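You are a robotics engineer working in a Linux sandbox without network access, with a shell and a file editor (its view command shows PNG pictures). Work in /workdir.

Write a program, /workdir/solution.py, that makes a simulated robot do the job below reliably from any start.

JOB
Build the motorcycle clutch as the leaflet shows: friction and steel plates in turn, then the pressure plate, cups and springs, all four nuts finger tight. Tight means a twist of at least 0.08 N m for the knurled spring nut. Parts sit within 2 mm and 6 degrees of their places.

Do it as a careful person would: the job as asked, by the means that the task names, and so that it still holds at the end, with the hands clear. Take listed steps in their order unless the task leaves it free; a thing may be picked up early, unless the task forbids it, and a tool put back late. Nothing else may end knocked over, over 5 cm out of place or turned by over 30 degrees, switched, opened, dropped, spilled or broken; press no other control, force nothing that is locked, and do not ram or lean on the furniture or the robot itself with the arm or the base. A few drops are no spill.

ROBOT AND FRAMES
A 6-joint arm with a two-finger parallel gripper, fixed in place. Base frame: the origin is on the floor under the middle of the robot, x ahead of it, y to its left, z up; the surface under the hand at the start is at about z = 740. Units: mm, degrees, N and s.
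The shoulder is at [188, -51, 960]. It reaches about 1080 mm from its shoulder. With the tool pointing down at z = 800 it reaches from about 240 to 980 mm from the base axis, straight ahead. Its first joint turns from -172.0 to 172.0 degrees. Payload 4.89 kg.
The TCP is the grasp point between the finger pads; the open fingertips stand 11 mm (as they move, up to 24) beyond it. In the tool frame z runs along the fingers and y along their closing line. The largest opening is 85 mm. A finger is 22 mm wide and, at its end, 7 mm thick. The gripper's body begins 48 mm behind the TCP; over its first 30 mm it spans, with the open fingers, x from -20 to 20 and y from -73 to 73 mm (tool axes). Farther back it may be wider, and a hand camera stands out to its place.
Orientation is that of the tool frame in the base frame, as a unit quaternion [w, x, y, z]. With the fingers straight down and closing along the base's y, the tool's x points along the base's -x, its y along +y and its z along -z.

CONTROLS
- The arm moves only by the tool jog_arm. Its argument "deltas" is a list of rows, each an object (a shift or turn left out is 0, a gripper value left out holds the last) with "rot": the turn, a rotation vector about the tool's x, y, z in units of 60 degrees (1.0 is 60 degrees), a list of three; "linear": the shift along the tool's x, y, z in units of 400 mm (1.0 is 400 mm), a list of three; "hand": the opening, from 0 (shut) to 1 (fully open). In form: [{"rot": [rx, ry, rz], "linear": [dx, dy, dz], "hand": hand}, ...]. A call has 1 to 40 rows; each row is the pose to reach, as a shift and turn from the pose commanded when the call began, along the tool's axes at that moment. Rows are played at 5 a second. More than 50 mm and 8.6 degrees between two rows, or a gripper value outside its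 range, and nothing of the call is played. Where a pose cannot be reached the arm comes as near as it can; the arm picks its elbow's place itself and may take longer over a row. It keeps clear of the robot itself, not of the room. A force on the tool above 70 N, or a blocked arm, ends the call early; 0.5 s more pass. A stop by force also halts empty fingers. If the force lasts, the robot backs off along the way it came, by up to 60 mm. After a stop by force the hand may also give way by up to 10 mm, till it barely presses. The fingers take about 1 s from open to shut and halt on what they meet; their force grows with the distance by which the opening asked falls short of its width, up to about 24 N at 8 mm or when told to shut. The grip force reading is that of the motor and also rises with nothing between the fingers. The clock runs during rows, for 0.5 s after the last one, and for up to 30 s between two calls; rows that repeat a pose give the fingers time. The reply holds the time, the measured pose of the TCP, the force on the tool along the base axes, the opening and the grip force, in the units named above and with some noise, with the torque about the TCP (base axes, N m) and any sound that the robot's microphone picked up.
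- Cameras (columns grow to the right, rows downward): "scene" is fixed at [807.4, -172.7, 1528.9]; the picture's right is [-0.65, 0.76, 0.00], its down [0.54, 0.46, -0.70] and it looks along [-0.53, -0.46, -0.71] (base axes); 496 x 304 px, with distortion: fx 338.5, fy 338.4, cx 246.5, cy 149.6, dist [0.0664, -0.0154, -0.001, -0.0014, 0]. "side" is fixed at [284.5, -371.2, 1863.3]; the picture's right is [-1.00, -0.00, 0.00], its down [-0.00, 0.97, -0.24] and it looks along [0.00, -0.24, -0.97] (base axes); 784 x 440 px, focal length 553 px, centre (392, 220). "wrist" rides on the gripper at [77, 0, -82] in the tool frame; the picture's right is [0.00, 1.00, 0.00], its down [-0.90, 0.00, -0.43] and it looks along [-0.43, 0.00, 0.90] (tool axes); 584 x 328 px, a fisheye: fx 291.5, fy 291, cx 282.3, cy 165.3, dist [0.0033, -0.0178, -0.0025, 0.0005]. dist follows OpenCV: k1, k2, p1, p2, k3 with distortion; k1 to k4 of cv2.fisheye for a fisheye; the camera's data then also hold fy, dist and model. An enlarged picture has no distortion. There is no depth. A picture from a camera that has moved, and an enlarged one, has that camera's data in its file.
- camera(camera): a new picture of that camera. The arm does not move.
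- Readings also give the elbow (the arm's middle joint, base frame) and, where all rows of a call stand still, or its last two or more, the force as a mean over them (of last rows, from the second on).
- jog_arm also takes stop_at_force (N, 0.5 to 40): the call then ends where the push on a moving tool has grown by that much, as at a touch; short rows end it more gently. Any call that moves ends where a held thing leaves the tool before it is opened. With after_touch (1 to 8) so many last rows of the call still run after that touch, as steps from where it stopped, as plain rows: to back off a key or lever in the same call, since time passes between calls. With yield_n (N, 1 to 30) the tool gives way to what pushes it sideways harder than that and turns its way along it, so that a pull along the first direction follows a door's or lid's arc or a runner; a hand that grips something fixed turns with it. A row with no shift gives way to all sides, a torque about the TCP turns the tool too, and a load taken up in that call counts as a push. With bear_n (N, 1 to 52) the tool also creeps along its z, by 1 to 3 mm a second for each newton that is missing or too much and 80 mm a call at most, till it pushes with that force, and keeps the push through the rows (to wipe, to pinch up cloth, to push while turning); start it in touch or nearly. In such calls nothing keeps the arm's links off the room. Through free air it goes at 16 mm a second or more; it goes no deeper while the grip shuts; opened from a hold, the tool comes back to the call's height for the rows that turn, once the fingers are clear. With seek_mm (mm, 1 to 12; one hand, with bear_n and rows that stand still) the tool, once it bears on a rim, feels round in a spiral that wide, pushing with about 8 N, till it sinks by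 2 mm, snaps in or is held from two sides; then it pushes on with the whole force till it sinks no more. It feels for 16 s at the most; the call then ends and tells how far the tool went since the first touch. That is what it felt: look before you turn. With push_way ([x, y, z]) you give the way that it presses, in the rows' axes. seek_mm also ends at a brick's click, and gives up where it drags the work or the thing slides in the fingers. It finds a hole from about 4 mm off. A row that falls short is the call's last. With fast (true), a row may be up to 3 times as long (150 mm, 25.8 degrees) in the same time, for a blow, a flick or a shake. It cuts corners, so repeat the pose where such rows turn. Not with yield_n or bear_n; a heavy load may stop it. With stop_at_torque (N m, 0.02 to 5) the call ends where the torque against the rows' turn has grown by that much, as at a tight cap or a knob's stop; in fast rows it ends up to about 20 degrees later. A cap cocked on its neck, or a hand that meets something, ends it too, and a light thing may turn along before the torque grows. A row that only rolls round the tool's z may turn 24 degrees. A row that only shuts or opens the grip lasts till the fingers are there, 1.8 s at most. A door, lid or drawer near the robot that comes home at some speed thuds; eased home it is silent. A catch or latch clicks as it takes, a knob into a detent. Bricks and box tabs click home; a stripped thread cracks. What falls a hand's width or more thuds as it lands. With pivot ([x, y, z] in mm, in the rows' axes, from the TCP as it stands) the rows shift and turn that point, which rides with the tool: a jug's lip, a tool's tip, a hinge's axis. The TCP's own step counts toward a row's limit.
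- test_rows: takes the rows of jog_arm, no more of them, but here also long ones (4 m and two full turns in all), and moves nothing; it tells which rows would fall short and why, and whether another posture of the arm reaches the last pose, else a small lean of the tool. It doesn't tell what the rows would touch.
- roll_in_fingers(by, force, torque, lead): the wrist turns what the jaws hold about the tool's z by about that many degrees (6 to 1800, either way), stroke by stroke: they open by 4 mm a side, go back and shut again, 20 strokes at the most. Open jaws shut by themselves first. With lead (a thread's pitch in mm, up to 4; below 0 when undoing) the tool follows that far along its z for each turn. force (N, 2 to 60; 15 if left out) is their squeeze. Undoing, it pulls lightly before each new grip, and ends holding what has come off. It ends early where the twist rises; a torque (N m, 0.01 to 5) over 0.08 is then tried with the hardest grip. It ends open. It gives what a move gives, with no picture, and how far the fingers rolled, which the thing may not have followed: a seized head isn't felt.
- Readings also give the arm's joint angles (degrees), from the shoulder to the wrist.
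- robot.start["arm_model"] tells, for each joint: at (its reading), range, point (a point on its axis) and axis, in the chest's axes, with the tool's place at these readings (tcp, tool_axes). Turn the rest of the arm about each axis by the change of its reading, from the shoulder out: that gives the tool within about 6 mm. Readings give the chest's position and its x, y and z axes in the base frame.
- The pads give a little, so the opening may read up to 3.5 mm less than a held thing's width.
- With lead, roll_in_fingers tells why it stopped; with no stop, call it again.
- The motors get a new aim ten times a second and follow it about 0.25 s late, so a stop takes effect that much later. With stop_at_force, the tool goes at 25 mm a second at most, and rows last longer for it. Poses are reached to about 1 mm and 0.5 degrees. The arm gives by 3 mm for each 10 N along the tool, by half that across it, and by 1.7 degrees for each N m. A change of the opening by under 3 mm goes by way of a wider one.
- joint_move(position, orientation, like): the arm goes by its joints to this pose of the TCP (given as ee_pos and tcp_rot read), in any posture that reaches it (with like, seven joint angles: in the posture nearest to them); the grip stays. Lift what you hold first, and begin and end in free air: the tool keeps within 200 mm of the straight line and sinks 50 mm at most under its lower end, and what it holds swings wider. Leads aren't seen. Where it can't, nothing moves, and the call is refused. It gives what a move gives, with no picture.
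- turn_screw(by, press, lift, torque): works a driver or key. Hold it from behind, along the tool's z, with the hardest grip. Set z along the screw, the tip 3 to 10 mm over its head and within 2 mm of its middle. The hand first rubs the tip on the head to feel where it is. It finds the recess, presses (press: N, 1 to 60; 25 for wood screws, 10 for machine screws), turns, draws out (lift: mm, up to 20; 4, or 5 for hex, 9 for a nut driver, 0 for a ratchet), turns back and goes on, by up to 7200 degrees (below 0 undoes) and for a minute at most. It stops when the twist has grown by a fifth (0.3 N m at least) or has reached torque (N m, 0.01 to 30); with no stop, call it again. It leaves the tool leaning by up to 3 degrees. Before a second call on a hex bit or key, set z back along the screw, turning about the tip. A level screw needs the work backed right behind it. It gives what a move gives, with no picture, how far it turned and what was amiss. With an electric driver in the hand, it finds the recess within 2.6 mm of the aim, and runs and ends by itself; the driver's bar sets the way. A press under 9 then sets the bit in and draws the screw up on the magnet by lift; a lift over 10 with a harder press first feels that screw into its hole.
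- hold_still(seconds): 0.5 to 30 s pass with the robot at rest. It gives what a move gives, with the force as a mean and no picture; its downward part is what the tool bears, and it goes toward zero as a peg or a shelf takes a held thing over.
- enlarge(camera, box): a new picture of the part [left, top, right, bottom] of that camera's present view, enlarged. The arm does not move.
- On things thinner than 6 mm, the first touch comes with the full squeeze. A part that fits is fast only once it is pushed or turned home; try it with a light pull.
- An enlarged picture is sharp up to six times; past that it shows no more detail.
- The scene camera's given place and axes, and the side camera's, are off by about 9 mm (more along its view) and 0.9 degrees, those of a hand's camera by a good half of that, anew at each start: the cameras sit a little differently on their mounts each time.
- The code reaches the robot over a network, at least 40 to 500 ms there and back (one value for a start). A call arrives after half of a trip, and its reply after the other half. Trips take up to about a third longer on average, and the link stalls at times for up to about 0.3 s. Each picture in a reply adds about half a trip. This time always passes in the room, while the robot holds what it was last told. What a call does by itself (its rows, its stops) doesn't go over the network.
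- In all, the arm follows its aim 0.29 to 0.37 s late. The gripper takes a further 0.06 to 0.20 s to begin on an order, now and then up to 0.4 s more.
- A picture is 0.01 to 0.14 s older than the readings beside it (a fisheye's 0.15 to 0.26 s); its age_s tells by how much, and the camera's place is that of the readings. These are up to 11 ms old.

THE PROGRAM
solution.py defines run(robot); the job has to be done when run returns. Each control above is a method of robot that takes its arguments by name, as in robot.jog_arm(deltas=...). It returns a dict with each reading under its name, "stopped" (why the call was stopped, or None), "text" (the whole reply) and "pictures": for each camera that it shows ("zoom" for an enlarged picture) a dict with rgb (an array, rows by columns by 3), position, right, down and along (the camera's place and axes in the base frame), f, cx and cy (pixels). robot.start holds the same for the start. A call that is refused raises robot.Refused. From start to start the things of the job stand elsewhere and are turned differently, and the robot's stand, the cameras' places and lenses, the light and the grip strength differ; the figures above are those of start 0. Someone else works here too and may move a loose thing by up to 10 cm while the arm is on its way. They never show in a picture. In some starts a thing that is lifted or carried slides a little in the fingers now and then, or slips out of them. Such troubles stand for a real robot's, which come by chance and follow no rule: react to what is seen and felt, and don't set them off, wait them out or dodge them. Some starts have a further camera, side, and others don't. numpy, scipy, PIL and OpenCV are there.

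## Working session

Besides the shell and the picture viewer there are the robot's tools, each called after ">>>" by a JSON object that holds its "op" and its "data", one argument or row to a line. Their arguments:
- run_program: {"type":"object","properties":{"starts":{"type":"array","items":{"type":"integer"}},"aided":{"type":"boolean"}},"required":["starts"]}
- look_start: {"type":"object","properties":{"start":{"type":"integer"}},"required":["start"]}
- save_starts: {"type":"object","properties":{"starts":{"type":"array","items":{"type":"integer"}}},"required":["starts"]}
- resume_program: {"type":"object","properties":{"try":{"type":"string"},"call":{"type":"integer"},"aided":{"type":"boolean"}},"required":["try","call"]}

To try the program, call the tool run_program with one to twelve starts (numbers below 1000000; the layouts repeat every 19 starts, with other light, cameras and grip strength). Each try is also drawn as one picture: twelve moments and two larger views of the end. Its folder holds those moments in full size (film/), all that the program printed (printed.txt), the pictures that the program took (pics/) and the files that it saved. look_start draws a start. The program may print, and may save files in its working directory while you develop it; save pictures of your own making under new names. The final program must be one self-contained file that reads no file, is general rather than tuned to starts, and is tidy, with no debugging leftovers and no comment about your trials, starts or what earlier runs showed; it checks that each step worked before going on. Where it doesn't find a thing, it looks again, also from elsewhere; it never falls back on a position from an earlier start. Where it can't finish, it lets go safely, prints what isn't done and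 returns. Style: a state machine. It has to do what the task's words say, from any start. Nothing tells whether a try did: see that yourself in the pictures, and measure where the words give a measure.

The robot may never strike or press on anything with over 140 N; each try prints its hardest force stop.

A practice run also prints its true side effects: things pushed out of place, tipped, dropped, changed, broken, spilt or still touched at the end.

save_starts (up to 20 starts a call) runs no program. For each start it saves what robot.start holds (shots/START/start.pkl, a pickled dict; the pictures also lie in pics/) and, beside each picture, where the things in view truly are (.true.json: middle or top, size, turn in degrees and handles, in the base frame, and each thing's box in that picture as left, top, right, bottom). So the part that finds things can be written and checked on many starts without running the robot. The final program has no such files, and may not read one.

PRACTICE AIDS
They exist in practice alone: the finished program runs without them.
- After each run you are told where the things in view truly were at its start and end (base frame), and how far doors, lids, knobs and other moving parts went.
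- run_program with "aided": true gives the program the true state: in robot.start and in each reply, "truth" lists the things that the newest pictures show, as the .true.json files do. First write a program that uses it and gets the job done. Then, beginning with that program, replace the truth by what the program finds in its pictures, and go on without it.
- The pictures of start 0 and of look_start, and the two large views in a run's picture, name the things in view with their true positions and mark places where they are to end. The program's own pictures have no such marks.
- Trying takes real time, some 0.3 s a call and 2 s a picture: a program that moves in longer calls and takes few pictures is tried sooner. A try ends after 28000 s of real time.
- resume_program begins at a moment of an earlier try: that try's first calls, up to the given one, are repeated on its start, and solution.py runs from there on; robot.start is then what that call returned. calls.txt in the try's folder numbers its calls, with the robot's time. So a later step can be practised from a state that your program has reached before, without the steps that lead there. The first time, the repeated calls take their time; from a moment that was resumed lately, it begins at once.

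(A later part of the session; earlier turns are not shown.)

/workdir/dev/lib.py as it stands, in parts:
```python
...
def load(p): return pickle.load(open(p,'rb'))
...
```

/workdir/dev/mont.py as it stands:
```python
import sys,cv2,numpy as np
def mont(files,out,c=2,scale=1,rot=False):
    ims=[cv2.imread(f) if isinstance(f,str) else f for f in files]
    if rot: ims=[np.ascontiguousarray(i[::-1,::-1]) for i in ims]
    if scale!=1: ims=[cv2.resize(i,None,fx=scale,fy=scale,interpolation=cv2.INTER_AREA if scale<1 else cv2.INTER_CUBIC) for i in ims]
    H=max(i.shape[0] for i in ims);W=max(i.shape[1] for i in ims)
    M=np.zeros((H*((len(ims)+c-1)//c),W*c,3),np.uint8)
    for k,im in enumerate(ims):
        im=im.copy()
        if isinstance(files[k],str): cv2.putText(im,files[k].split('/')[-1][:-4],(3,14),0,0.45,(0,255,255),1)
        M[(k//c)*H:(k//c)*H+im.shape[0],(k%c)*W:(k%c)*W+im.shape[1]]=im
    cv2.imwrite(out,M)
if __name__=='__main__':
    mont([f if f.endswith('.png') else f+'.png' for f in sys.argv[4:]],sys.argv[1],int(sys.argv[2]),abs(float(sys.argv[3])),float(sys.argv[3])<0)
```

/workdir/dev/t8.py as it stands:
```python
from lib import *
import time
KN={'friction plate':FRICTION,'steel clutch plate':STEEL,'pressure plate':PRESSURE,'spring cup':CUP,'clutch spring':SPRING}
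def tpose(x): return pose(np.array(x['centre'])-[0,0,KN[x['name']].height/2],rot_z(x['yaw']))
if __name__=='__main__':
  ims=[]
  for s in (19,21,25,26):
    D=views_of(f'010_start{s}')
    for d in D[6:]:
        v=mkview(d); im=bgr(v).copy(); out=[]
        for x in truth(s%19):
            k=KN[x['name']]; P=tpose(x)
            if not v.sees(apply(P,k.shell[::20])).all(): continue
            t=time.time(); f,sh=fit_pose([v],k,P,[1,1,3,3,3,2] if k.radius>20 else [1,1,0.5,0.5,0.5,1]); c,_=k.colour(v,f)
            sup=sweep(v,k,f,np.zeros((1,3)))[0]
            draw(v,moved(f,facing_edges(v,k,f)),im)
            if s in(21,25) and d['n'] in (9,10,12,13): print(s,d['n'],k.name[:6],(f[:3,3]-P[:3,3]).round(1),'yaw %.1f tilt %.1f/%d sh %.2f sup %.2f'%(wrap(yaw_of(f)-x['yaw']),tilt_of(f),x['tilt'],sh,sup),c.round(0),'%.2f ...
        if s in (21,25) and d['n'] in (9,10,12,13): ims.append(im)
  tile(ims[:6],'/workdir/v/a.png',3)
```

```bash
cd /workdir && cat src/60_bench.py src/70_arm.py
```

```text
# ---------------------------------------------------------------- the bench and what is in the way

LEAFLET_SLOPE, LEAFLET_HEIGHT = 62.0, 280.0
RAIL_TOP = np.array(list(itertools.product((-2.6, 0, 2.6), np.arange(-100, 100.1, 2.0), [0.0])))


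def basket_shell():
    ticks = np.linspace(-BASE_HALF, BASE_HALF, 51)
    base = np.array([(x, y, BASE_Z) for x in ticks for y in ticks if np.hypot(x, y) > GEAR_R - 2])
    bolts = copies(ring_points(0, 7, BASE_Z + 6) + [88, 0, 0], 4, 45)
    studs = copies(tube_points(3.0, WALL_Z, STUD_Z) + [STUD_CIRCLE, 0, 0], 4, 45)
    return np.vstack([base, bolts, studs, tube_points(GEAR_R, 15, GEAR_Z, 4.0), ring_points(72, GEAR_R, GEAR_Z, 3.0),
                      tube_points(WALL_OUT, 34, WALL_Z, 5.0), ring_points(WALL_IN, WALL_OUT, WALL_Z),
                      ring_points(HUB_IN, SPLINE_R, HUB_Z, 3.3)])


class Bench:
    """What is known of the bench. Its frame is the basket's, with y toward the robot."""

    def __init__(self, basket):
        self.shell = basket_shell()
        self.corners = box_corners(hand_boxes(MAX_OPENING, 0))
        self.loose, self.seated, self.rails, self.vacated = [], [], [], []
        self.place_basket(basket)

    def place_basket(self, basket):
        facing = bearing(basket[:3, 3]) + 90
        self.frame = pose(basket[:3, 3], rot_z(facing + wrap(yaw_of(basket) - facing, 90)))
        self.z = self.frame[2, 3]
        self.leaflet, self.leaflet_half = self.frame @ pose([0, -120, 0]), 420.0

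    def at(self, x, y, z=0.0):
        return apply(self.frame, [x, y, z])

    def leaflet_gap(self, points):
        x, y, z = np.moveaxis(apply(inverse(self.leaflet), points), -1, 0)
        c, s, _ = heading(LEAFLET_SLOPE)
        return np.max([y * s + z * c, abs(x) - self.leaflet_half, z - LEAFLET_HEIGHT], 0)

    def open_at(self, point):
        """Whether a loose part can stand at this point of the bench."""
        return span(point, self.frame[:3, 3]) > GEAR_R and self.leaflet_gap([point[0], point[1], self.z]) > 0

    def room(self, frames, load=()):
        """Per tool pose, how far the hand and its load stay above all that may stand on the bench."""
        points = np.vstack([self.corners, np.reshape(load, (-1, 3))])
        points = np.einsum('nij,kj->nki', frames[:, :3, :3], points) + frames[:, None, :3, 3]
        distance = np.linalg.norm(points[..., :2] - self.frame[:2, 3], axis=-1)
        ceiling = self.z + np.clip(160 - 0.6 * distance, 50, 96)
        return np.minimum(points[..., 2] - ceiling, self.leaflet_gap(points) - 12).min(1)

    def raised(self, frame, load=()):
        """The tool pose, lifted till it is free to travel."""
        lifted = np.array([shifted(frame, rise * UP) for rise in range(0, 160, 3)])
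        room = self.room(lifted, load)
        return lifted[np.argmax(np.minimum(room, 0.5))]

    def obstacles(self, near, without=None):
        parts = [part for part in self.loose + self.seated if part is not without]
        points = np.vstack([apply(self.frame, self.shell)] + [part.shell for part in parts]
                           + [apply(rail, RAIL_TOP) for rail in self.rails])
        distance = np.linalg.norm(points[:, :2] - near[:2], axis=1)
        return points[distance < 130 + np.maximum(0, points[:, 2] - near[2])]

    def gap(self, frame, boxes, points):
        """The least distance between the hand and these points or the leaflet."""
        local = apply(inverse(frame), points)
        local[:, 1] = abs(local[:, 1])
        least = self.leaflet_gap(apply(frame, box_corners(boxes))).min() - 4
        for low, high in boxes:
            beyond = np.maximum(low - local, local - high)
            close = beyond[beyond.max(1) < 8]
            if len(close):
                least = min(least, np.where(close.max(1) > 0, np.linalg.norm(np.maximum(close, 0), axis=1),
                                            close.max(1)).min())
        return min(least, 8.0)

    def hides(self, eye, points):
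        """The share of the points that the basket hides from the eye."""
        local = apply(inverse(self.frame), points[:, None] + (eye - points)[:, None] * np.linspace(0.01, 0.4, 30)[:, None])
        r, z = np.hypot(local[..., 0], local[..., 1]), local[..., 2]
        return float((((r < WALL_OUT) & (z < WALL_Z)) | ((r < GEAR_R) & (z < GEAR_Z))).any(1).mean())

    def note(self, view, found, spot, reach):
        """Takes in what a view shows, and forgets what it shows to be gone."""
        for part in list(self.loose):
            again = next((new for new in found if same_place(new, part)), None)
            if again is not None:
                if self.clarity(again) > 0.7 * self.clarity(part) or again.kind is not part.kind and again.score > part.score:
                    part.kind, part.frame, part.view, part.score = again.kind, again.frame, view, again.score
                found.remove(again)
            elif (span(part.middle, spot) < reach and view.sees(part.shell[::25]).all()
                  and self.hides(view.origin, part.shell[::25]) < 0.2 and not self.covering(part)
                  and sweep(view, part.kind, part.frame, np.zeros((1, 3)), 2.0)[0] < 0.1):
                self.loose.remove(part)
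        knobs = [part for part in self.loose + found if part.kind is PRESSURE]
        self.loose = [part for part in self.loose + found if not isinstance(part.kind, Round)
                      or all(span(part.middle, knob.middle) > 16 for knob in knobs)]

    @staticmethod
    def clarity(part):
        return part.score * part.view.pixels_per_mm(part.middle) if part.view else 0.0

    def note_rails(self, rails):
        self.rails = rails + [old for old in self.rails if all(span(old[:3, 3], new[:3, 3]) > 30 for new in rails)]

    def covering(self, part):
        """The loose parts that lie on this one."""
        if isinstance(part.kind, Round):
            return []
        own = part.shell
        return [other for other in self.loose if other is not part
                and span(other.middle, part.middle) < other.kind.radius + part.kind.radius
                and self.lies_on(other, own)]

    @staticmethod
    def lies_on(other, points):
        theirs = other.shell
        distance, nearest = cKDTree(points[:, :2]).query(theirs[:, :2], distance_upper_bound=2.0)
        over = np.isfinite(distance)
        return over.sum() > 2 and np.median(theirs[over, 2] - points[nearest[over], 2]) > 0.5


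# ---------------------------------------------------------------- grips

LEANS = (0, 10, -10, 20, -20, 28, -28, 35, -35, 42, -42, 48, -48)


def pinch(lean, sink, width, aside=0.0):
    """The tool's pose in a contact frame, with the fingers' lowest corner `sink` below the contact."""
    rotation, sign, angle = tool_down(0, lean), 1 if lean >= 0 else -1, np.radians(abs(lean))
    low = -sink * np.tan(angle)
    high = min(sink / max(np.tan(angle), 1e-6), 2 * FINGER_HALF / np.cos(angle) + low)
    corner = [sign * (low + high) / 2 + aside, 0, -sink]
    return pose(corner - rotation @ [-sign * FINGER_HALF, 0, tip_length(width)], rotation)


class Grip:
    """A way to hold a part: the tool's pose in the part's frame and the opening to come with."""

    def __init__(self, tool, width, opening, sink, square):
        self.tool, self.width, self.opening, self.sink, self.square = tool, width, opening, sink, square


def grips_on(part):
    """All grips on the part, each with a cost; only a square one serves for putting it in."""
    kind = part.kind
    asides = (0, 4, -4, 7, -7) if isinstance(kind, Round) else (0,)
    for lean, (rank, sink), aside in itertools.product(LEANS, enumerate(kind.sinks), asides):
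        if lean and aside:
            continue
        square = not lean and not aside
        sink += kind.lean_sink * min(1, abs(lean) / 28)
        cost = 12 * rank + (0 if square else 70 + abs(lean) + 3 * abs(aside))
        held = pinch(lean, sink, kind.width, aside)
        for contact in kind.contacts():
            yield cost, Grip(contact @ held, kind.width, None, sink, square)


def plan_grip(bench, part, tool, serves):
    """The cheapest grip that the arm reaches, that touches nothing else and that `serves`."""
    options = list(grips_on(part))
    frames = np.array([part.frame @ grip.tool for _, grip in options])
    reach = np.minimum(reach_margin(frames), reach_margin([shifted(frame, 45 * UP) for frame in frames]))
    costs = (np.array([cost for cost, _ in options]) + 2 * np.maximum(0, 6 - reach)
             + 0.5 * travel_cost(arm_coordinates(frames), arm_coordinates(tool)))
    lowest = part.shell[:, 2].min() - part.kind.shell[:, 2].min()
    floor = bench.z + (MAT_Z if lowest > bench.z + 2 else 0)
    best = (np.inf, None)
    for k in np.argsort(costs):
        grip, frame = options[k][1], frames[k]
        if costs[k] >= best[0]:
            break
        if reach[k] < -1:
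            continue
        points = bench.obstacles(apply(frame, [0, 0, 24]), part)
        for slack in (6.0, 4.0, 2.5):
            boxes = hand_boxes(grip.width + 2 * slack, grip.width)
            if apply(frame, box_corners(boxes))[:, 2].min() < floor + 0.3:
                break
            gap = min(bench.gap(shifted(frame, rise * UP), boxes, points) for rise in (0, 12, 30))
            cost = costs[k] + 1.5 * (6 - slack) ** 2 + 2 * max(0, 5 - gap) ** 2
            if gap > 0.8 and cost < best[0] and serves(grip):
                grip.opening = grip.width + 2 * slack
                best = (cost, grip)
            if gap > 5:
                break
    return best[1]


# ---------------------------------------------------------------- the arm

ROW_MM, ROW_DEGREES, ROWS_PER_CALL = 42.0, 8.0, 40
LOOK_ABOVE_AXIS = 11.0


def steps_between(a, b, row_mm=ROW_MM):
    """How many rows the way from a to b takes."""
    return max(np.linalg.norm(b[:3, 3] - a[:3, 3]) / row_mm,
               np.linalg.norm(turn_vector(a[:3, :3].T @ b[:3, :3])) / ROW_DEGREES)


def straight(a, b, row_mm=ROW_MM):
    count = max(1, int(np.ceil(steps_between(a, b, row_mm))))
    return [between(a, b, k / count) for k in range(1, count + 1)]


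def travel_cost(a, b):
    """Roughly the rows needed between poses given as arm coordinates."""
    return np.linalg.norm((a - b) / [3.0, ROW_MM, ROW_MM, ROW_DEGREES, ROW_DEGREES, ROW_DEGREES], axis=-1)


def through(stations):
    """Poses, one for each row, on straight lines through the given arm coordinates."""
    legs = [np.linspace(a, b, 2 + int(4 * travel_cost(a, b)))[1:] for a, b in zip(stations, stations[1:])]
    frames = frames_from(np.vstack([stations[0]] + legs))
    shift = np.linalg.norm(np.diff(frames[:, :3, 3], axis=0), axis=1)
    cosine = (np.einsum('nij,nij->n', frames[:-1, :3, :3], frames[1:, :3, :3]) - 1) / 2
    turned = np.degrees(np.arccos(np.clip(cosine, -1, 1)))
    rows = np.r_[0, np.cumsum(np.maximum(shift / ROW_MM, turned / ROW_DEGREES))]
    ends = np.cumsum([0] + [len(leg) for leg in legs])
    marks = np.concatenate([np.linspace(rows[a], rows[b], 1 + int(np.ceil(rows[b] - rows[a] - 1e-3)))[1:]
                            for a, b in zip(ends, ends[1:])])
    coordinates = np.vstack([stations[0]] + legs)
    return frames_from(np.stack([np.interp(np.r_[0, marks], rows, column) for column in coordinates.T], 1))


def plan_route(start, goal, room):
    """Rows from start to goal within the arm's reach; `room` tells each pose's room to spare."""
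    a, b = arm_coordinates([start, goal])
    random = np.random.default_rng(0)
    vias = [(a + b) / 2] + [a + (b - a) * share + [0, out, 0, pitch, 0, 0] for share, out, pitch in
                            random.uniform([0, -100, -35], [1, 280, 10], (60, 3))]
    plans = []
    for via, rise in itertools.product(vias, (None, 0, 30, 70, 120, 190)):
        if rise is None:
            stations = np.array([a, via, b])
        else:
            stations = np.array([a, a, via, b, b])
            stations[1:4, 2] = np.maximum(stations[1:4, 2], min(a[2], b[2]) + rise)
        plans.append((travel_cost(stations[1:], stations[:-1]).sum(), stations))
    least_reach = min(0.0, reach_margin([start, goal]).min() - 1.5)
    least_room = min(0.0, room(np.array([start, goal])).min() - 1.5)
    for _, stations in sorted(plans, key=lambda plan: plan[0]):
        frames = through(stations)
        if reach_margin(frames).min() >= least_reach and room(frames).min() >= least_room:
            return list(frames[1:]) or [goal]
    return None


class Arm:
    """The robot's controls in terms of poses in the base frame."""

    def __init__(self, robot):
        self.robot = robot
        self._read(robot.start)
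        self.aim, self.opening = self.tool, min(self.width, MAX_OPENING)
        self.lens = robot.start['pictures']['wrist']
        self.mounts = [inverse(self.tool) @ camera_frame(self.lens)]
        self.mount_error, self.tint = np.eye(4), np.ones(3)

    def _read(self, reply):
        w, x, y, z = reply['tcp_rot']
        self.tool = pose(reply['ee_pos'], Rotation.from_quat([x, y, z, w]).as_matrix())
        self.width = reply['grip_width']
        self.force = np.array(reply['contact_force'], float)
        self.reply = reply

    @property
    def mount(self):
        """The hand camera's given pose in the tool frame."""
        mounts = np.array(self.mounts)
        return pose(np.median(mounts[:, :3, 3], 0), Rotation.from_matrix(mounts[:, :3, :3]).mean().as_matrix())

    def _call(self, control, **arguments):
        try:
            self._read(control(**arguments))
        except self.robot.Refused as refusal:
            self._read(self.robot.hold_still(seconds=0.5))
            self.aim = self.tool
            raise Trouble(f'the robot refused a move: {refusal}')

    def play(self, frames, opening=None, **options):
        """Plays the poses as rows; False if something ended them early."""
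        self.opening = self.opening if opening is None else float(np.clip(opening, 0, MAX_OPENING))
        frames = list(frames)
        while frames:
            rows, back = [], inverse(self.aim)
            for frame in frames[:ROWS_PER_CALL]:
                step = back @ frame
                rotation = turn_vector(step[:3, :3])
                if np.linalg.norm(rotation) > 165:
                    break
                rows.append({'linear': (step[:3, 3] / 400).tolist(), 'rot': (rotation / 60).tolist(),
                             'hand': self.opening / MAX_OPENING})
            self._call(self.robot.jog_arm, deltas=rows, **options)
            self.aim, frames = frames[len(rows) - 1], frames[len(rows):]
            if self.reply['stopped'] or 'out of reach' in self.reply['text']:
                self.aim = self.tool
                return False
        return True

    def move(self, goal, opening=None, rest=0, row_mm=ROW_MM, **options):
        return self.play(straight(self.aim, goal, row_mm) + [goal] * rest, opening, **options)

    def settle(self, goal, tolerance=0.35, attempts=4):
        """Corrects what is left between the measured pose and the goal."""
        for _ in range(attempts):
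            error = goal[:3, 3] - self.tool[:3, 3]
            twist = goal[:3, :3] @ self.tool[:3, :3].T
            if np.hypot(*error[:2]) < tolerance and abs(error[2]) < 1.0 and np.linalg.norm(turn_vector(twist)) < 0.4:
                return
            self.move(pose(self.aim[:3, 3] + error, twist @ self.aim[:3, :3]), rest=1)

    def set_fingers(self, opening):
        self.play([self.aim] * 3, opening)

    def picture(self, point, radius):
        """An enlarged hand-camera view of the ball of that radius round a point."""
        local = apply(inverse(self.tool @ self.mount @ self.mount_error), point)
        height, width = self.lens['rgb'].shape[:2]
        half = np.clip(self.lens['f'] * np.arctan2(radius, np.linalg.norm(local)), 30, height / 2)
        middle = np.clip(lens_project(self.lens, local), half, [width - half, height - half])
        box = [int(round(value)) for value in (*(middle - half), *(middle + half))]
        picture = self.robot.enlarge(camera='wrist', box=box)['pictures']['zoom']
        self.mounts = self.mounts[-14:] + [inverse(self.tool) @ camera_frame(picture)]
        return View(picture, self.mount_error, camera_frame(picture) @ inverse(self.mount),
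                    self.width, self.tint)

    def viewpoints(self, point, distance, rotations):
        """Tool poses with these axes from which the hand camera sees the point clear of the fingers."""
        camera = self.mount @ self.mount_error
        seen_at = apply(camera, distance * turn([LOOK_ABOVE_AXIS, 0, 0])[:, 2])
        return np.array([pose(point - rotation @ seen_at, rotation) for rotation in rotations])
```

```bash
cd /workdir && cat dev/lib.py dev/rec.py dev/e4.py dev/t11.py
```

```text
import glob,sys,json,pickle
sys.path.insert(0,'/workdir/dev')
for f in sorted(glob.glob('/workdir/src/[0-9]*.py')): exec(compile(open(f).read(),f,'exec'))
from mont import mont
np.set_printoptions(precision=2,suppress=True,linewidth=220)
def truth(i):
    T={}
    for c in ['scene','wrist','side']:
        for v in json.load(open(f'/workdir/shots/{i}/pics/000_{c}.true.json')).values():
            if isinstance(v,list):
                for x in v: T[(x['name'],tuple(x['centre']))]=x
    return list(T.values())
def true_basket(i):
    f=[x for x in truth(i) if x['name']=='friction plate'][0]; return np.array(f['centre'])+rot_z(f['yaw']+180)@[-190,-163,-15]
def load(p): return pickle.load(open(p,'rb'))
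def qpose(p,q): return pose(p,Rotation.from_quat([q[1],q[2],q[3],q[0]]).as_matrix())
def draw(view,edges,img=None,col=(0,255,255),k=1):
    if img is None: img=cv2.resize(np.ascontiguousarray(view.picture['rgb'][:,:,::-1]),None,fx=k,fy=k,interpolation=cv2.INTER_CUBIC)
    for p in view.project(edges[:,:3]):
        if np.all(np.isfinite(p)) and abs(p).max()<5000: cv2.circle(img,tuple(int(round(x*16)) for x in (p+0.5)*k-0.5),12,col,-1,cv2.LINE_AA,4)
    return img
def tile(imgs,out,cols,scale=1.0):
    h=max(i.shape[0] for i in imgs); w=max(i.shape[1] for i in imgs); rows=(len(imgs)+cols-1)//cols
    M=np.zeros((rows*h,cols*w,3),np.uint8)
    for n,i in enumerate(imgs): M[n//cols*h:n//cols*h+i.shape[0],n%cols*w:n%cols*w+i.shape[1]]=i if i.ndim==3 else i[...,None]
    cv2.imwrite(out,cv2.resize(M,None,fx=scale,fy=scale,interpolation=cv2.INTER_AREA))
def label(img,t,y=14):
    cv2.putText(img,str(t),(3,y),cv2.FONT_HERSHEY_SIMPLEX,0.5,(0,0,0),3); cv2.putText(img,str(t),(3,y),cv2.FONT_HERSHEY_SIMPLEX,0.5,(0,255,255),1); return img
def desc(f): return '(%.1f %.1f %.1f y%.1f t%.1f)'%(*f[:3,3],yaw_of(f),tilt_of(f))
def views_of(run):
    out=[]
    with open(glob.glob(f'/workdir/runs/{run}*/views.pkl')[0] if not run.startswith('/') else run+'/views.pkl','rb') as f:
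        while True:
            try: out.append(pickle.load(f))
            except EOFError: return out
def mkview(d,error=None,tint=None):
    p=dict(d['picture']); p['rgb']=cv2.imdecode(p['rgb'],1)
    return View(p,d['error'] if error is None else error,d['tool'],d['opening'],d.get('tint',1.0) if tint is None else tint)
def bgr(v): return np.ascontiguousarray(v.picture['rgb'][:,:,::-1])


# ---- development recorder (not part of the final program)
import pickle as _pickle, time as _time
_LOG = []
_picture = Arm.picture
def _rec_picture(self, point, radius):
    v = _picture(self, point, radius)
    p = dict(v.picture); p['rgb'] = cv2.imencode('.png', np.asarray(p['rgb']))[1]
    with open('views.pkl', 'ab') as f:
        _pickle.dump(dict(picture=p, error=self.mount_error, tool=v.tool, opening=v.opening, point=np.array(point), radius=radius,
                          tag=_TAG[0], t=self.reply['time_s'], n=len(_LOG), truth=_TRUTH[0]), f)
    v.n = len(_LOG); _LOG.append(1)
    return v
Arm.picture = _rec_picture
_TAG = ['']; _TRUTH = [None]
def desc(f): return '(%.1f %.1f %.1f y%.1f t%.1f)' % (*f[:3, 3], yaw_of(f), tilt_of(f))
np.set_printoptions(precision=2, suppress=True, linewidth=220)


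def run(robot):
    arm = Arm(robot)
    B = Basket()
    score, guess = spot_basket(View(robot.start['pictures']['scene']), [60, 0], 1100, 5.0)[0]
    def facing(f):
        return pose(f[:3, 3], rot_z(bearing(f[:3, 3]) + 90 + wrap(yaw_of(f) - bearing(f[:3, 3]) - 90, 90)))
    bench = [facing(guess)]
    corners = box_corners(hand_boxes(85, 0))
    def room(frames):
        pts = np.einsum('nij,kj->nki', (inverse(bench[0]) @ frames)[:, :3], np.c_[corners, np.ones(len(corners))])
        x, y, z = pts[..., 0], pts[..., 1], pts[..., 2]
        ceiling = np.clip(100 - 0.5 * (np.hypot(x, y) - 120), 55, 100)
        leaflet = np.max([(y + 115) * 0.87 + z * 0.5, abs(x) - 420, z - 280], 0) - 10
        return np.minimum(z - ceiling, leaflet).min(1)
    def look(point, distance, rotations, extra=0, radius=1e4):
        frames = arm.viewpoints(point, distance, rotations)
        cost = travel_cost(arm_coordinates(frames), arm_coordinates(arm.aim)) + extra
        ok = (reach_margin(frames) > 3) & (room(frames) > 0)
        for k in np.argsort(cost):
            if not ok[k]: continue
            route = plan_route(arm.aim, frames[k], room)
            if route is None: print('no route'); continue
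            if not arm.play(route + [frames[k]] * 2, 85): print('STOP', arm.reply['text']); return None
            return arm.picture(point, radius)
        print('no view', point)
    neutral = bearing(guess[:3, 3]) - 15
    _TAG[0] = 'first'
    v = look(guess[:3, 3] + [0, 0, 40], 360, [tool_down(neutral + y, l) for y in (0, -30, 30) for l in (0, 10)])
    score, guess = spot_basket(v, guess[:3, 3], 200, 3.0)[0]
    f, s = fit_pose(v, B, guess, [6, 6, 8, 0.8, 0.8, 3]); print('first', round(score, 3), desc(guess), desc(f), round(s, 2))
    bench[0] = facing(f)
    views, fits = [v], [f]
    _TAG[0] = 'cal'
    for yaw, lean, roll, dist in [(-80, 5, 15, 250), (-30, -22, 0, 230), (0, 25, -22, 230), (40, 10, 22, 230), (90, 0, -10, 250)]:
        v = look(f[:3, 3] + [0, 0, 45], dist, [tool_down(neutral + yaw * k, lean * m) @ turn([roll * m, 0, 0]) for k in (1, 0.7) for m in (1, 0.6, 0.2)], np.array([0, 10, 20, 5, 15, 25]) * 3, 100)
        if v is None: continue
        g, s = fit_pose(v, B, f, [6, 6, 6, 0.8, 0.8, 1.5]); print('cal', desc(g), round(s, 2), arm_coordinates(arm.tool)[0].round(0), arm.reply['time_s'])
        if s > 0.6: views.append(v); fits.append(g)
    e, b, r = solve_mount(views, fits, B); print('mount', e[:3, 3], turn_vector(e[:3, :3]), desc(b), r)
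    arm.mount_error = e; bench[0] = facing(b)
    _pickle.dump((e, bench[0]), open('cal.pkl', 'wb'))
    _TAG[0] = 'survey'
    rots = [(y, l, r) for y in (-90, -120, -60) for l in (-10, 2, 14, 26) for r in (-30, -15, 0, 15, 30)]
    for x, y in [(0, -30), (320, -10), (320, 190), (0, 190), (-300, 190), (-300, -10)]:
        R = [tool_down(yaw_of(bench[0]) + a, l) @ turn([r, 0, 0]) for a, l, r in rots]
        extra = np.array([abs(a + 90) / 3 + ((l - 14) ** 2 + r * r) / 40 for a, l, r in rots])
        v = look(apply(bench[0], [x, y, 0]), 400, R, extra)
        print('survey', x, y, arm_coordinates(arm.tool)[0].round(0), arm.reply['time_s'])
    _TAG[0] = 'close'
    rots = [(y, l) for y in range(-180, 180, 30) for l in (2, 14, 26)]
    for x, y in [(-190, 163), (0, 150), (190, 163), (0, -110)]:
        v = look(apply(bench[0], [x, y, 10]), 230, [tool_down(a, l) for a, l in rots], np.array([(l - 14) ** 2 / 30 for a, l in rots]))
    goal = pose(apply(bench[0], [0, 0, 140]), tool_down(neutral))
    arm.play(plan_route(arm.aim, goal, room) + [goal] * 2)
    for k in range(3):
        out = []
        for _ in range(5):
            out.append((arm.tool[:3, 3] - goal[:3, 3]).round(1).tolist())
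            arm.settle(goal, 0.25, 1)
        print('settle', out)
        goal = shifted(goal, [7.3, -4.1, 3]); arm.move(goal, rest=2)
    print('end', arm.reply['time_s'])
from t8 import *
def world(i):
    b=true_basket(i); f=[x for x in truth(i) if x['name']=='friction plate'][0]
    B=Bench(pose(b,rot_z(f['yaw'])))
    for x in truth(i): B.loose.append(Part(KN[x['name']],tpose(x)))
    B.rails=[B.frame@pose([cx+s,y,RAIL_Z]) for cx in (-360,-190,190,360) for s in (-33,33) for y in (0,163)]
    B.leaflet=B.frame@pose([0,-150,0])
    return B
if __name__=='__main__':
  for i in range(19):
    B=world(i); out=[]; t=time.time()
    tool=pose(B.at(0,100,200),tool_down(bearing(B.frame[:3,3])-15))
    for k in (PRESSURE,FRICTION,STEEL,CUP,SPRING):
        for p in [p for p in B.loose if p.kind is k]:
            g=plan_grip(B,p,tool,lambda g:True)
            q=apply(inverse(B.frame),p.middle).round()[:2].astype(int).tolist()
            if g is None: out.append(f'{k.name} {q} NONE')
            elif not g.square or g.opening<g.width+12 or g.sink!=k.sinks[0]:
                F=p.frame@g.tool; out.append(f'{k.name[:4]} {q} lean {180-tilt_of(F):.0f} sq {int(g.square)} sl {(g.opening-g.width)/2:.1f} sink {g.sink:.1f} r {reach_margin(F)[0]:.0f}')
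            B.loose.remove(p)
    print(i,'%.1fs'%(time.time()-t),' | '.join(out))
```

View /workdir/start0/pics/000_wrist.png

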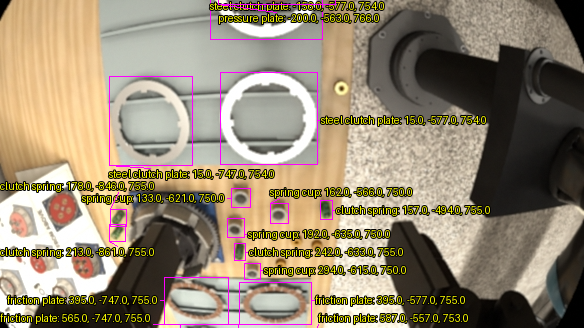

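```bash
cd /workdir && ls runs/010_start21 runs/010_start21/film | head -40; cat dev/t8.py | head -30; ls dev v | head -80; python3 - <<'E'
import json
d=json.load(open('/workdir/shots/0/pics/000_wrist.true.json'))
print(type(d), d.keys() if isinstance(d,dict) else '')
for k,v in d.items():
    print(k, v if not isinstance(v,list) else v[:2])
E
```

```text
runs/010_start21:
cal.pkl
calls.txt
film
film.png
pics
printed.txt
solution.py
views.pkl

runs/010_start21/film:
00_0s.png
01_9s.png
02_16s.png
03_23s.png
04_30s.png
05_35s.png
06_42s.png
07_48s.png
08_53s.png
09_59s.png
10_65s.png
11_70s.png
from lib import *
import time
KN={'friction plate':FRICTION,'steel clutch plate':STEEL,'pressure plate':PRESSURE,'spring cup':CUP,'clutch spring':SPRING}
def tpose(x): return pose(np.array(x['centre'])-[0,0,KN[x['name']].height/2],rot_z(x['yaw']))
if __name__=='__main__':
  ims=[]
  for s in (19,21,25,26):
    D=views_of(f'010_start{s}')
    for d in D[6:]:
        v=mkview(d); im=bgr(v).copy(); out=[]
        for x in truth(s%19):
            k=KN[x['name']]; P=tpose(x)
            if not v.sees(apply(P,k.shell[::20])).all(): continue
            t=time.time(); f,sh=fit_pose([v],k,P,[1,1,3,3,3,2] if k.radius>20 else [1,1,0.5,0.5,0.5,1]); c,_=k.colour(v,f)
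            sup=sweep(v,k,f,np.zeros((1,3)))[0]
            draw(v,moved(f,facing_edges(v,k,f)),im)
            if s in(21,25) and d['n'] in (9,10,12,13): print(s,d['n'],k.name[:6],(f[:3,3]-P[:3,3]).round(1),'yaw %.1f tilt %.1f/%d sh %.2f sup %.2f'%(wrap(yaw_of(f)-x['yaw']),tilt_of(f),x['tilt'],sh,sup),c.round(0),'%.2fs'%(time.time()-t))
        if s in (21,25) and d['n'] in (9,10,12,13): ims.append(im)
  tile(ims[:6],'/workdir/v/a.png',3)
dev:
base.py
e0.pkl
e1.py
e2.py
e3.py
e4.py
geo.py
k1.py
k2.py
kin.py
lib.py
m0.npy
m1.py
m2.py
m3.py
m4.py
mont.py
rec.py
t1.py
t10.py
t11.py
t2.py
t3.py
t4.py
t5.py
t6.py
t7.py
t8.py
t9.py

v:
a.png
b.png
c.png
m_scene_0.png
m_scene_18.png
m_scene_9.png
m_side_0.png
m_side_12.png
m_side_16.png
m_side_4.png
m_side_8.png
m_wrist_0.png
m_wrist_18.png
m_wrist_9.png
<class 'dict'> dict_keys(['time_s', 'things'])
time_s 0.0
things [{'name': 'friction plate', 'centre': [395.0, -577.0, 755.0], 'size': [140.0, 140.0, 4.0], 'yaw': 180.0, 'tilt': 0, 'foot_top_z': [753.0, 757.0], 'box': [239, 282, 311, 324]}, {'name': 'steel clutch plate', 'centre': [15.0, -577.0, 754.0], 'size': [126.0, 126.0, 2.0], 'yaw': -177.0, 'tilt': 0, 'foot_top_z': [753.0, 755.0], 'box': [220, 72, 317, 164]}]
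```

```bash
cd /workdir/dev && timeout 550 python3 t11.py 2>&1 | cut -c1-420; cat ../runs/010_start21/calls.txt | head -8 | cut -c1-200; cat ../runs/010_start21/printed.txt | tail -8 | cut -c1-250
```

```text
0 1.0s pres [-405, 177] lean 42 sq 0 sl 6.0 sink 4.8 r 26 | stee [-361, 163] lean 35 sq 0 sl 6.0 sink 8.0 r 31
1 6.9s pres [-203, 135] lean 10 sq 0 sl 6.0 sink 4.6 r 11 | stee [-360, 163] lean 42 sq 0 sl 6.0 sink 8.0 r 18 | spri [85, 15] lean 0 sq 0 sl 6.0 sink 4.5 r 135
2 1.3s pres [-366, 70] lean 20 sq 0 sl 6.0 sink 4.7 r 33 | stee [-360, 164] lean 28 sq 0 sl 6.0 sink 8.0 r 16 | cup [-272, 257] lean 35 sq 0 sl 6.0 sink 6.5 r 16
3 6.6s stee [-345, 162] lean 35 sq 0 sl 6.0 sink 8.0 r 21 | spri [-87, -1] lean 0 sq 0 sl 6.0 sink 4.5 r 72
4 1.3s pres [-412, 125] lean 42 sq 0 sl 6.0 sink 4.8 r 33 | stee [-190, 163] lean 10 sq 0 sl 6.0 sink 6.4 r 22 | stee [-360, 163] lean 42 sq 0 sl 6.0 sink 8.0 r 31
5 1.1s fric [360, -7] lean 20 sq 0 sl 6.0 sink 7.3 r 29
6 4.7s pres [-368, 61] lean 28 sq 0 sl 6.0 sink 4.8 r 30 | stee [-190, 163] lean 20 sq 0 sl 6.0 sink 7.3 r 23 | stee [-360, 164] lean 48 sq 0 sl 6.0 sink 8.0 r 34 | spri [-9, -147] lean 0 sq 0 sl 6.0 sink 4.5 r 83
7 2.3s fric [360, -7] lean 10 sq 0 sl 6.0 sink 6.4 r 18
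8 1.1s fric [360, -7] lean 10 sq 0 sl 6.0 sink 6.4 r 32 | stee [-360, 163] lean 10 sq 0 sl 6.0 sink 6.4 r 12
9 1.0s fric [360, -7] lean 20 sq 0 sl 6.0 sink 7.3 r 29 | spri [99, -124] lean 10 sq 0 sl 6.0 sink 5.4 r 13
10 1.4s pres [-417, 144] lean 35 sq 0 sl 6.0 sink 4.8 r 17 | stee [-359, 164] lean 20 sq 0 sl 6.0 sink 7.3 r 16
11 1.0s stee [-360, 163] lean 20 sq 0 sl 6.0 sink 7.3 r 15
12 1.2s fric [360, -7] lean 10 sq 0 sl 6.0 sink 6.4 r 32 | stee [-350, 157] lean 10 sq 0 sl 6.0 sink 6.4 r 17
13 1.5s 
14 1.1s stee [-360, 163] lean 28 sq 0 sl 6.0 sink 8.0 r 18
15 1.4s pres [-354, 81] lean 20 sq 0 sl 6.0 sink 4.7 r 28 | stee [-361, 164] lean 35 sq 0 sl 6.0 sink 8.0 r 31
16 1.1s 
17 3.2s pres [-216, 125] lean 20 sq 0 sl 6.0 sink 4.7 r 22 | stee [-191, 162] lean 10 sq 0 sl 6.0 sink 6.4 r 19 | stee [-360, 163] lean 35 sq 0 sl 6.0 sink 8.0 r 19 | spri [90, -13] lean 0 sq 0 sl 6.0 sink 4.5 r 141
18 0.9s stee [-364, 165] lean 20 sq 0 sl 6.0 sink 7.3 r 14
1 4.0 s jog_arm
2 4.1 s enlarge
3 8.7 s jog_arm
4 8.8 s enlarge
5 12.2 s jog_arm
6 12.4 s enlarge
7 15.8 s jog_arm
8 15.9 s enlarge
survey 320 190 [ -65.  794. 1042.  -13.    6.   25.] 31.8
survey 0 190 [ -89.  662. 1044.  -14.    0.    1.] 35.0
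survey -300 190 [-103.  642. 1033.  -10.  -18.  -13.] 37.6
survey -300 -10 [-102.  735. 1037.    1.  -15.  -12.] 39.8
settle [[-0.3, -0.1, 2.4], [-0.2, -0.3, -0.6], [0.7, 0.3, -0.5], [-0.7, 0.0, -0.5], [0.7, 0.3, -0.5]]
settle [[0.4, 0.2, -0.7], [0.3, 0.2, -0.7], [-0.6, -0.2, 1.3], [0.2, 0.3, 0.3], [0.2, 0.3, 0.3]]
settle [[1.3, 0.4, -0.3], [-0.0, 0.1, 0.5], [-0.0, 0.1, 0.5], [-0.0, 0.1, 0.5], [-0.0, 0.1, 0.5]]
end 69.7
```

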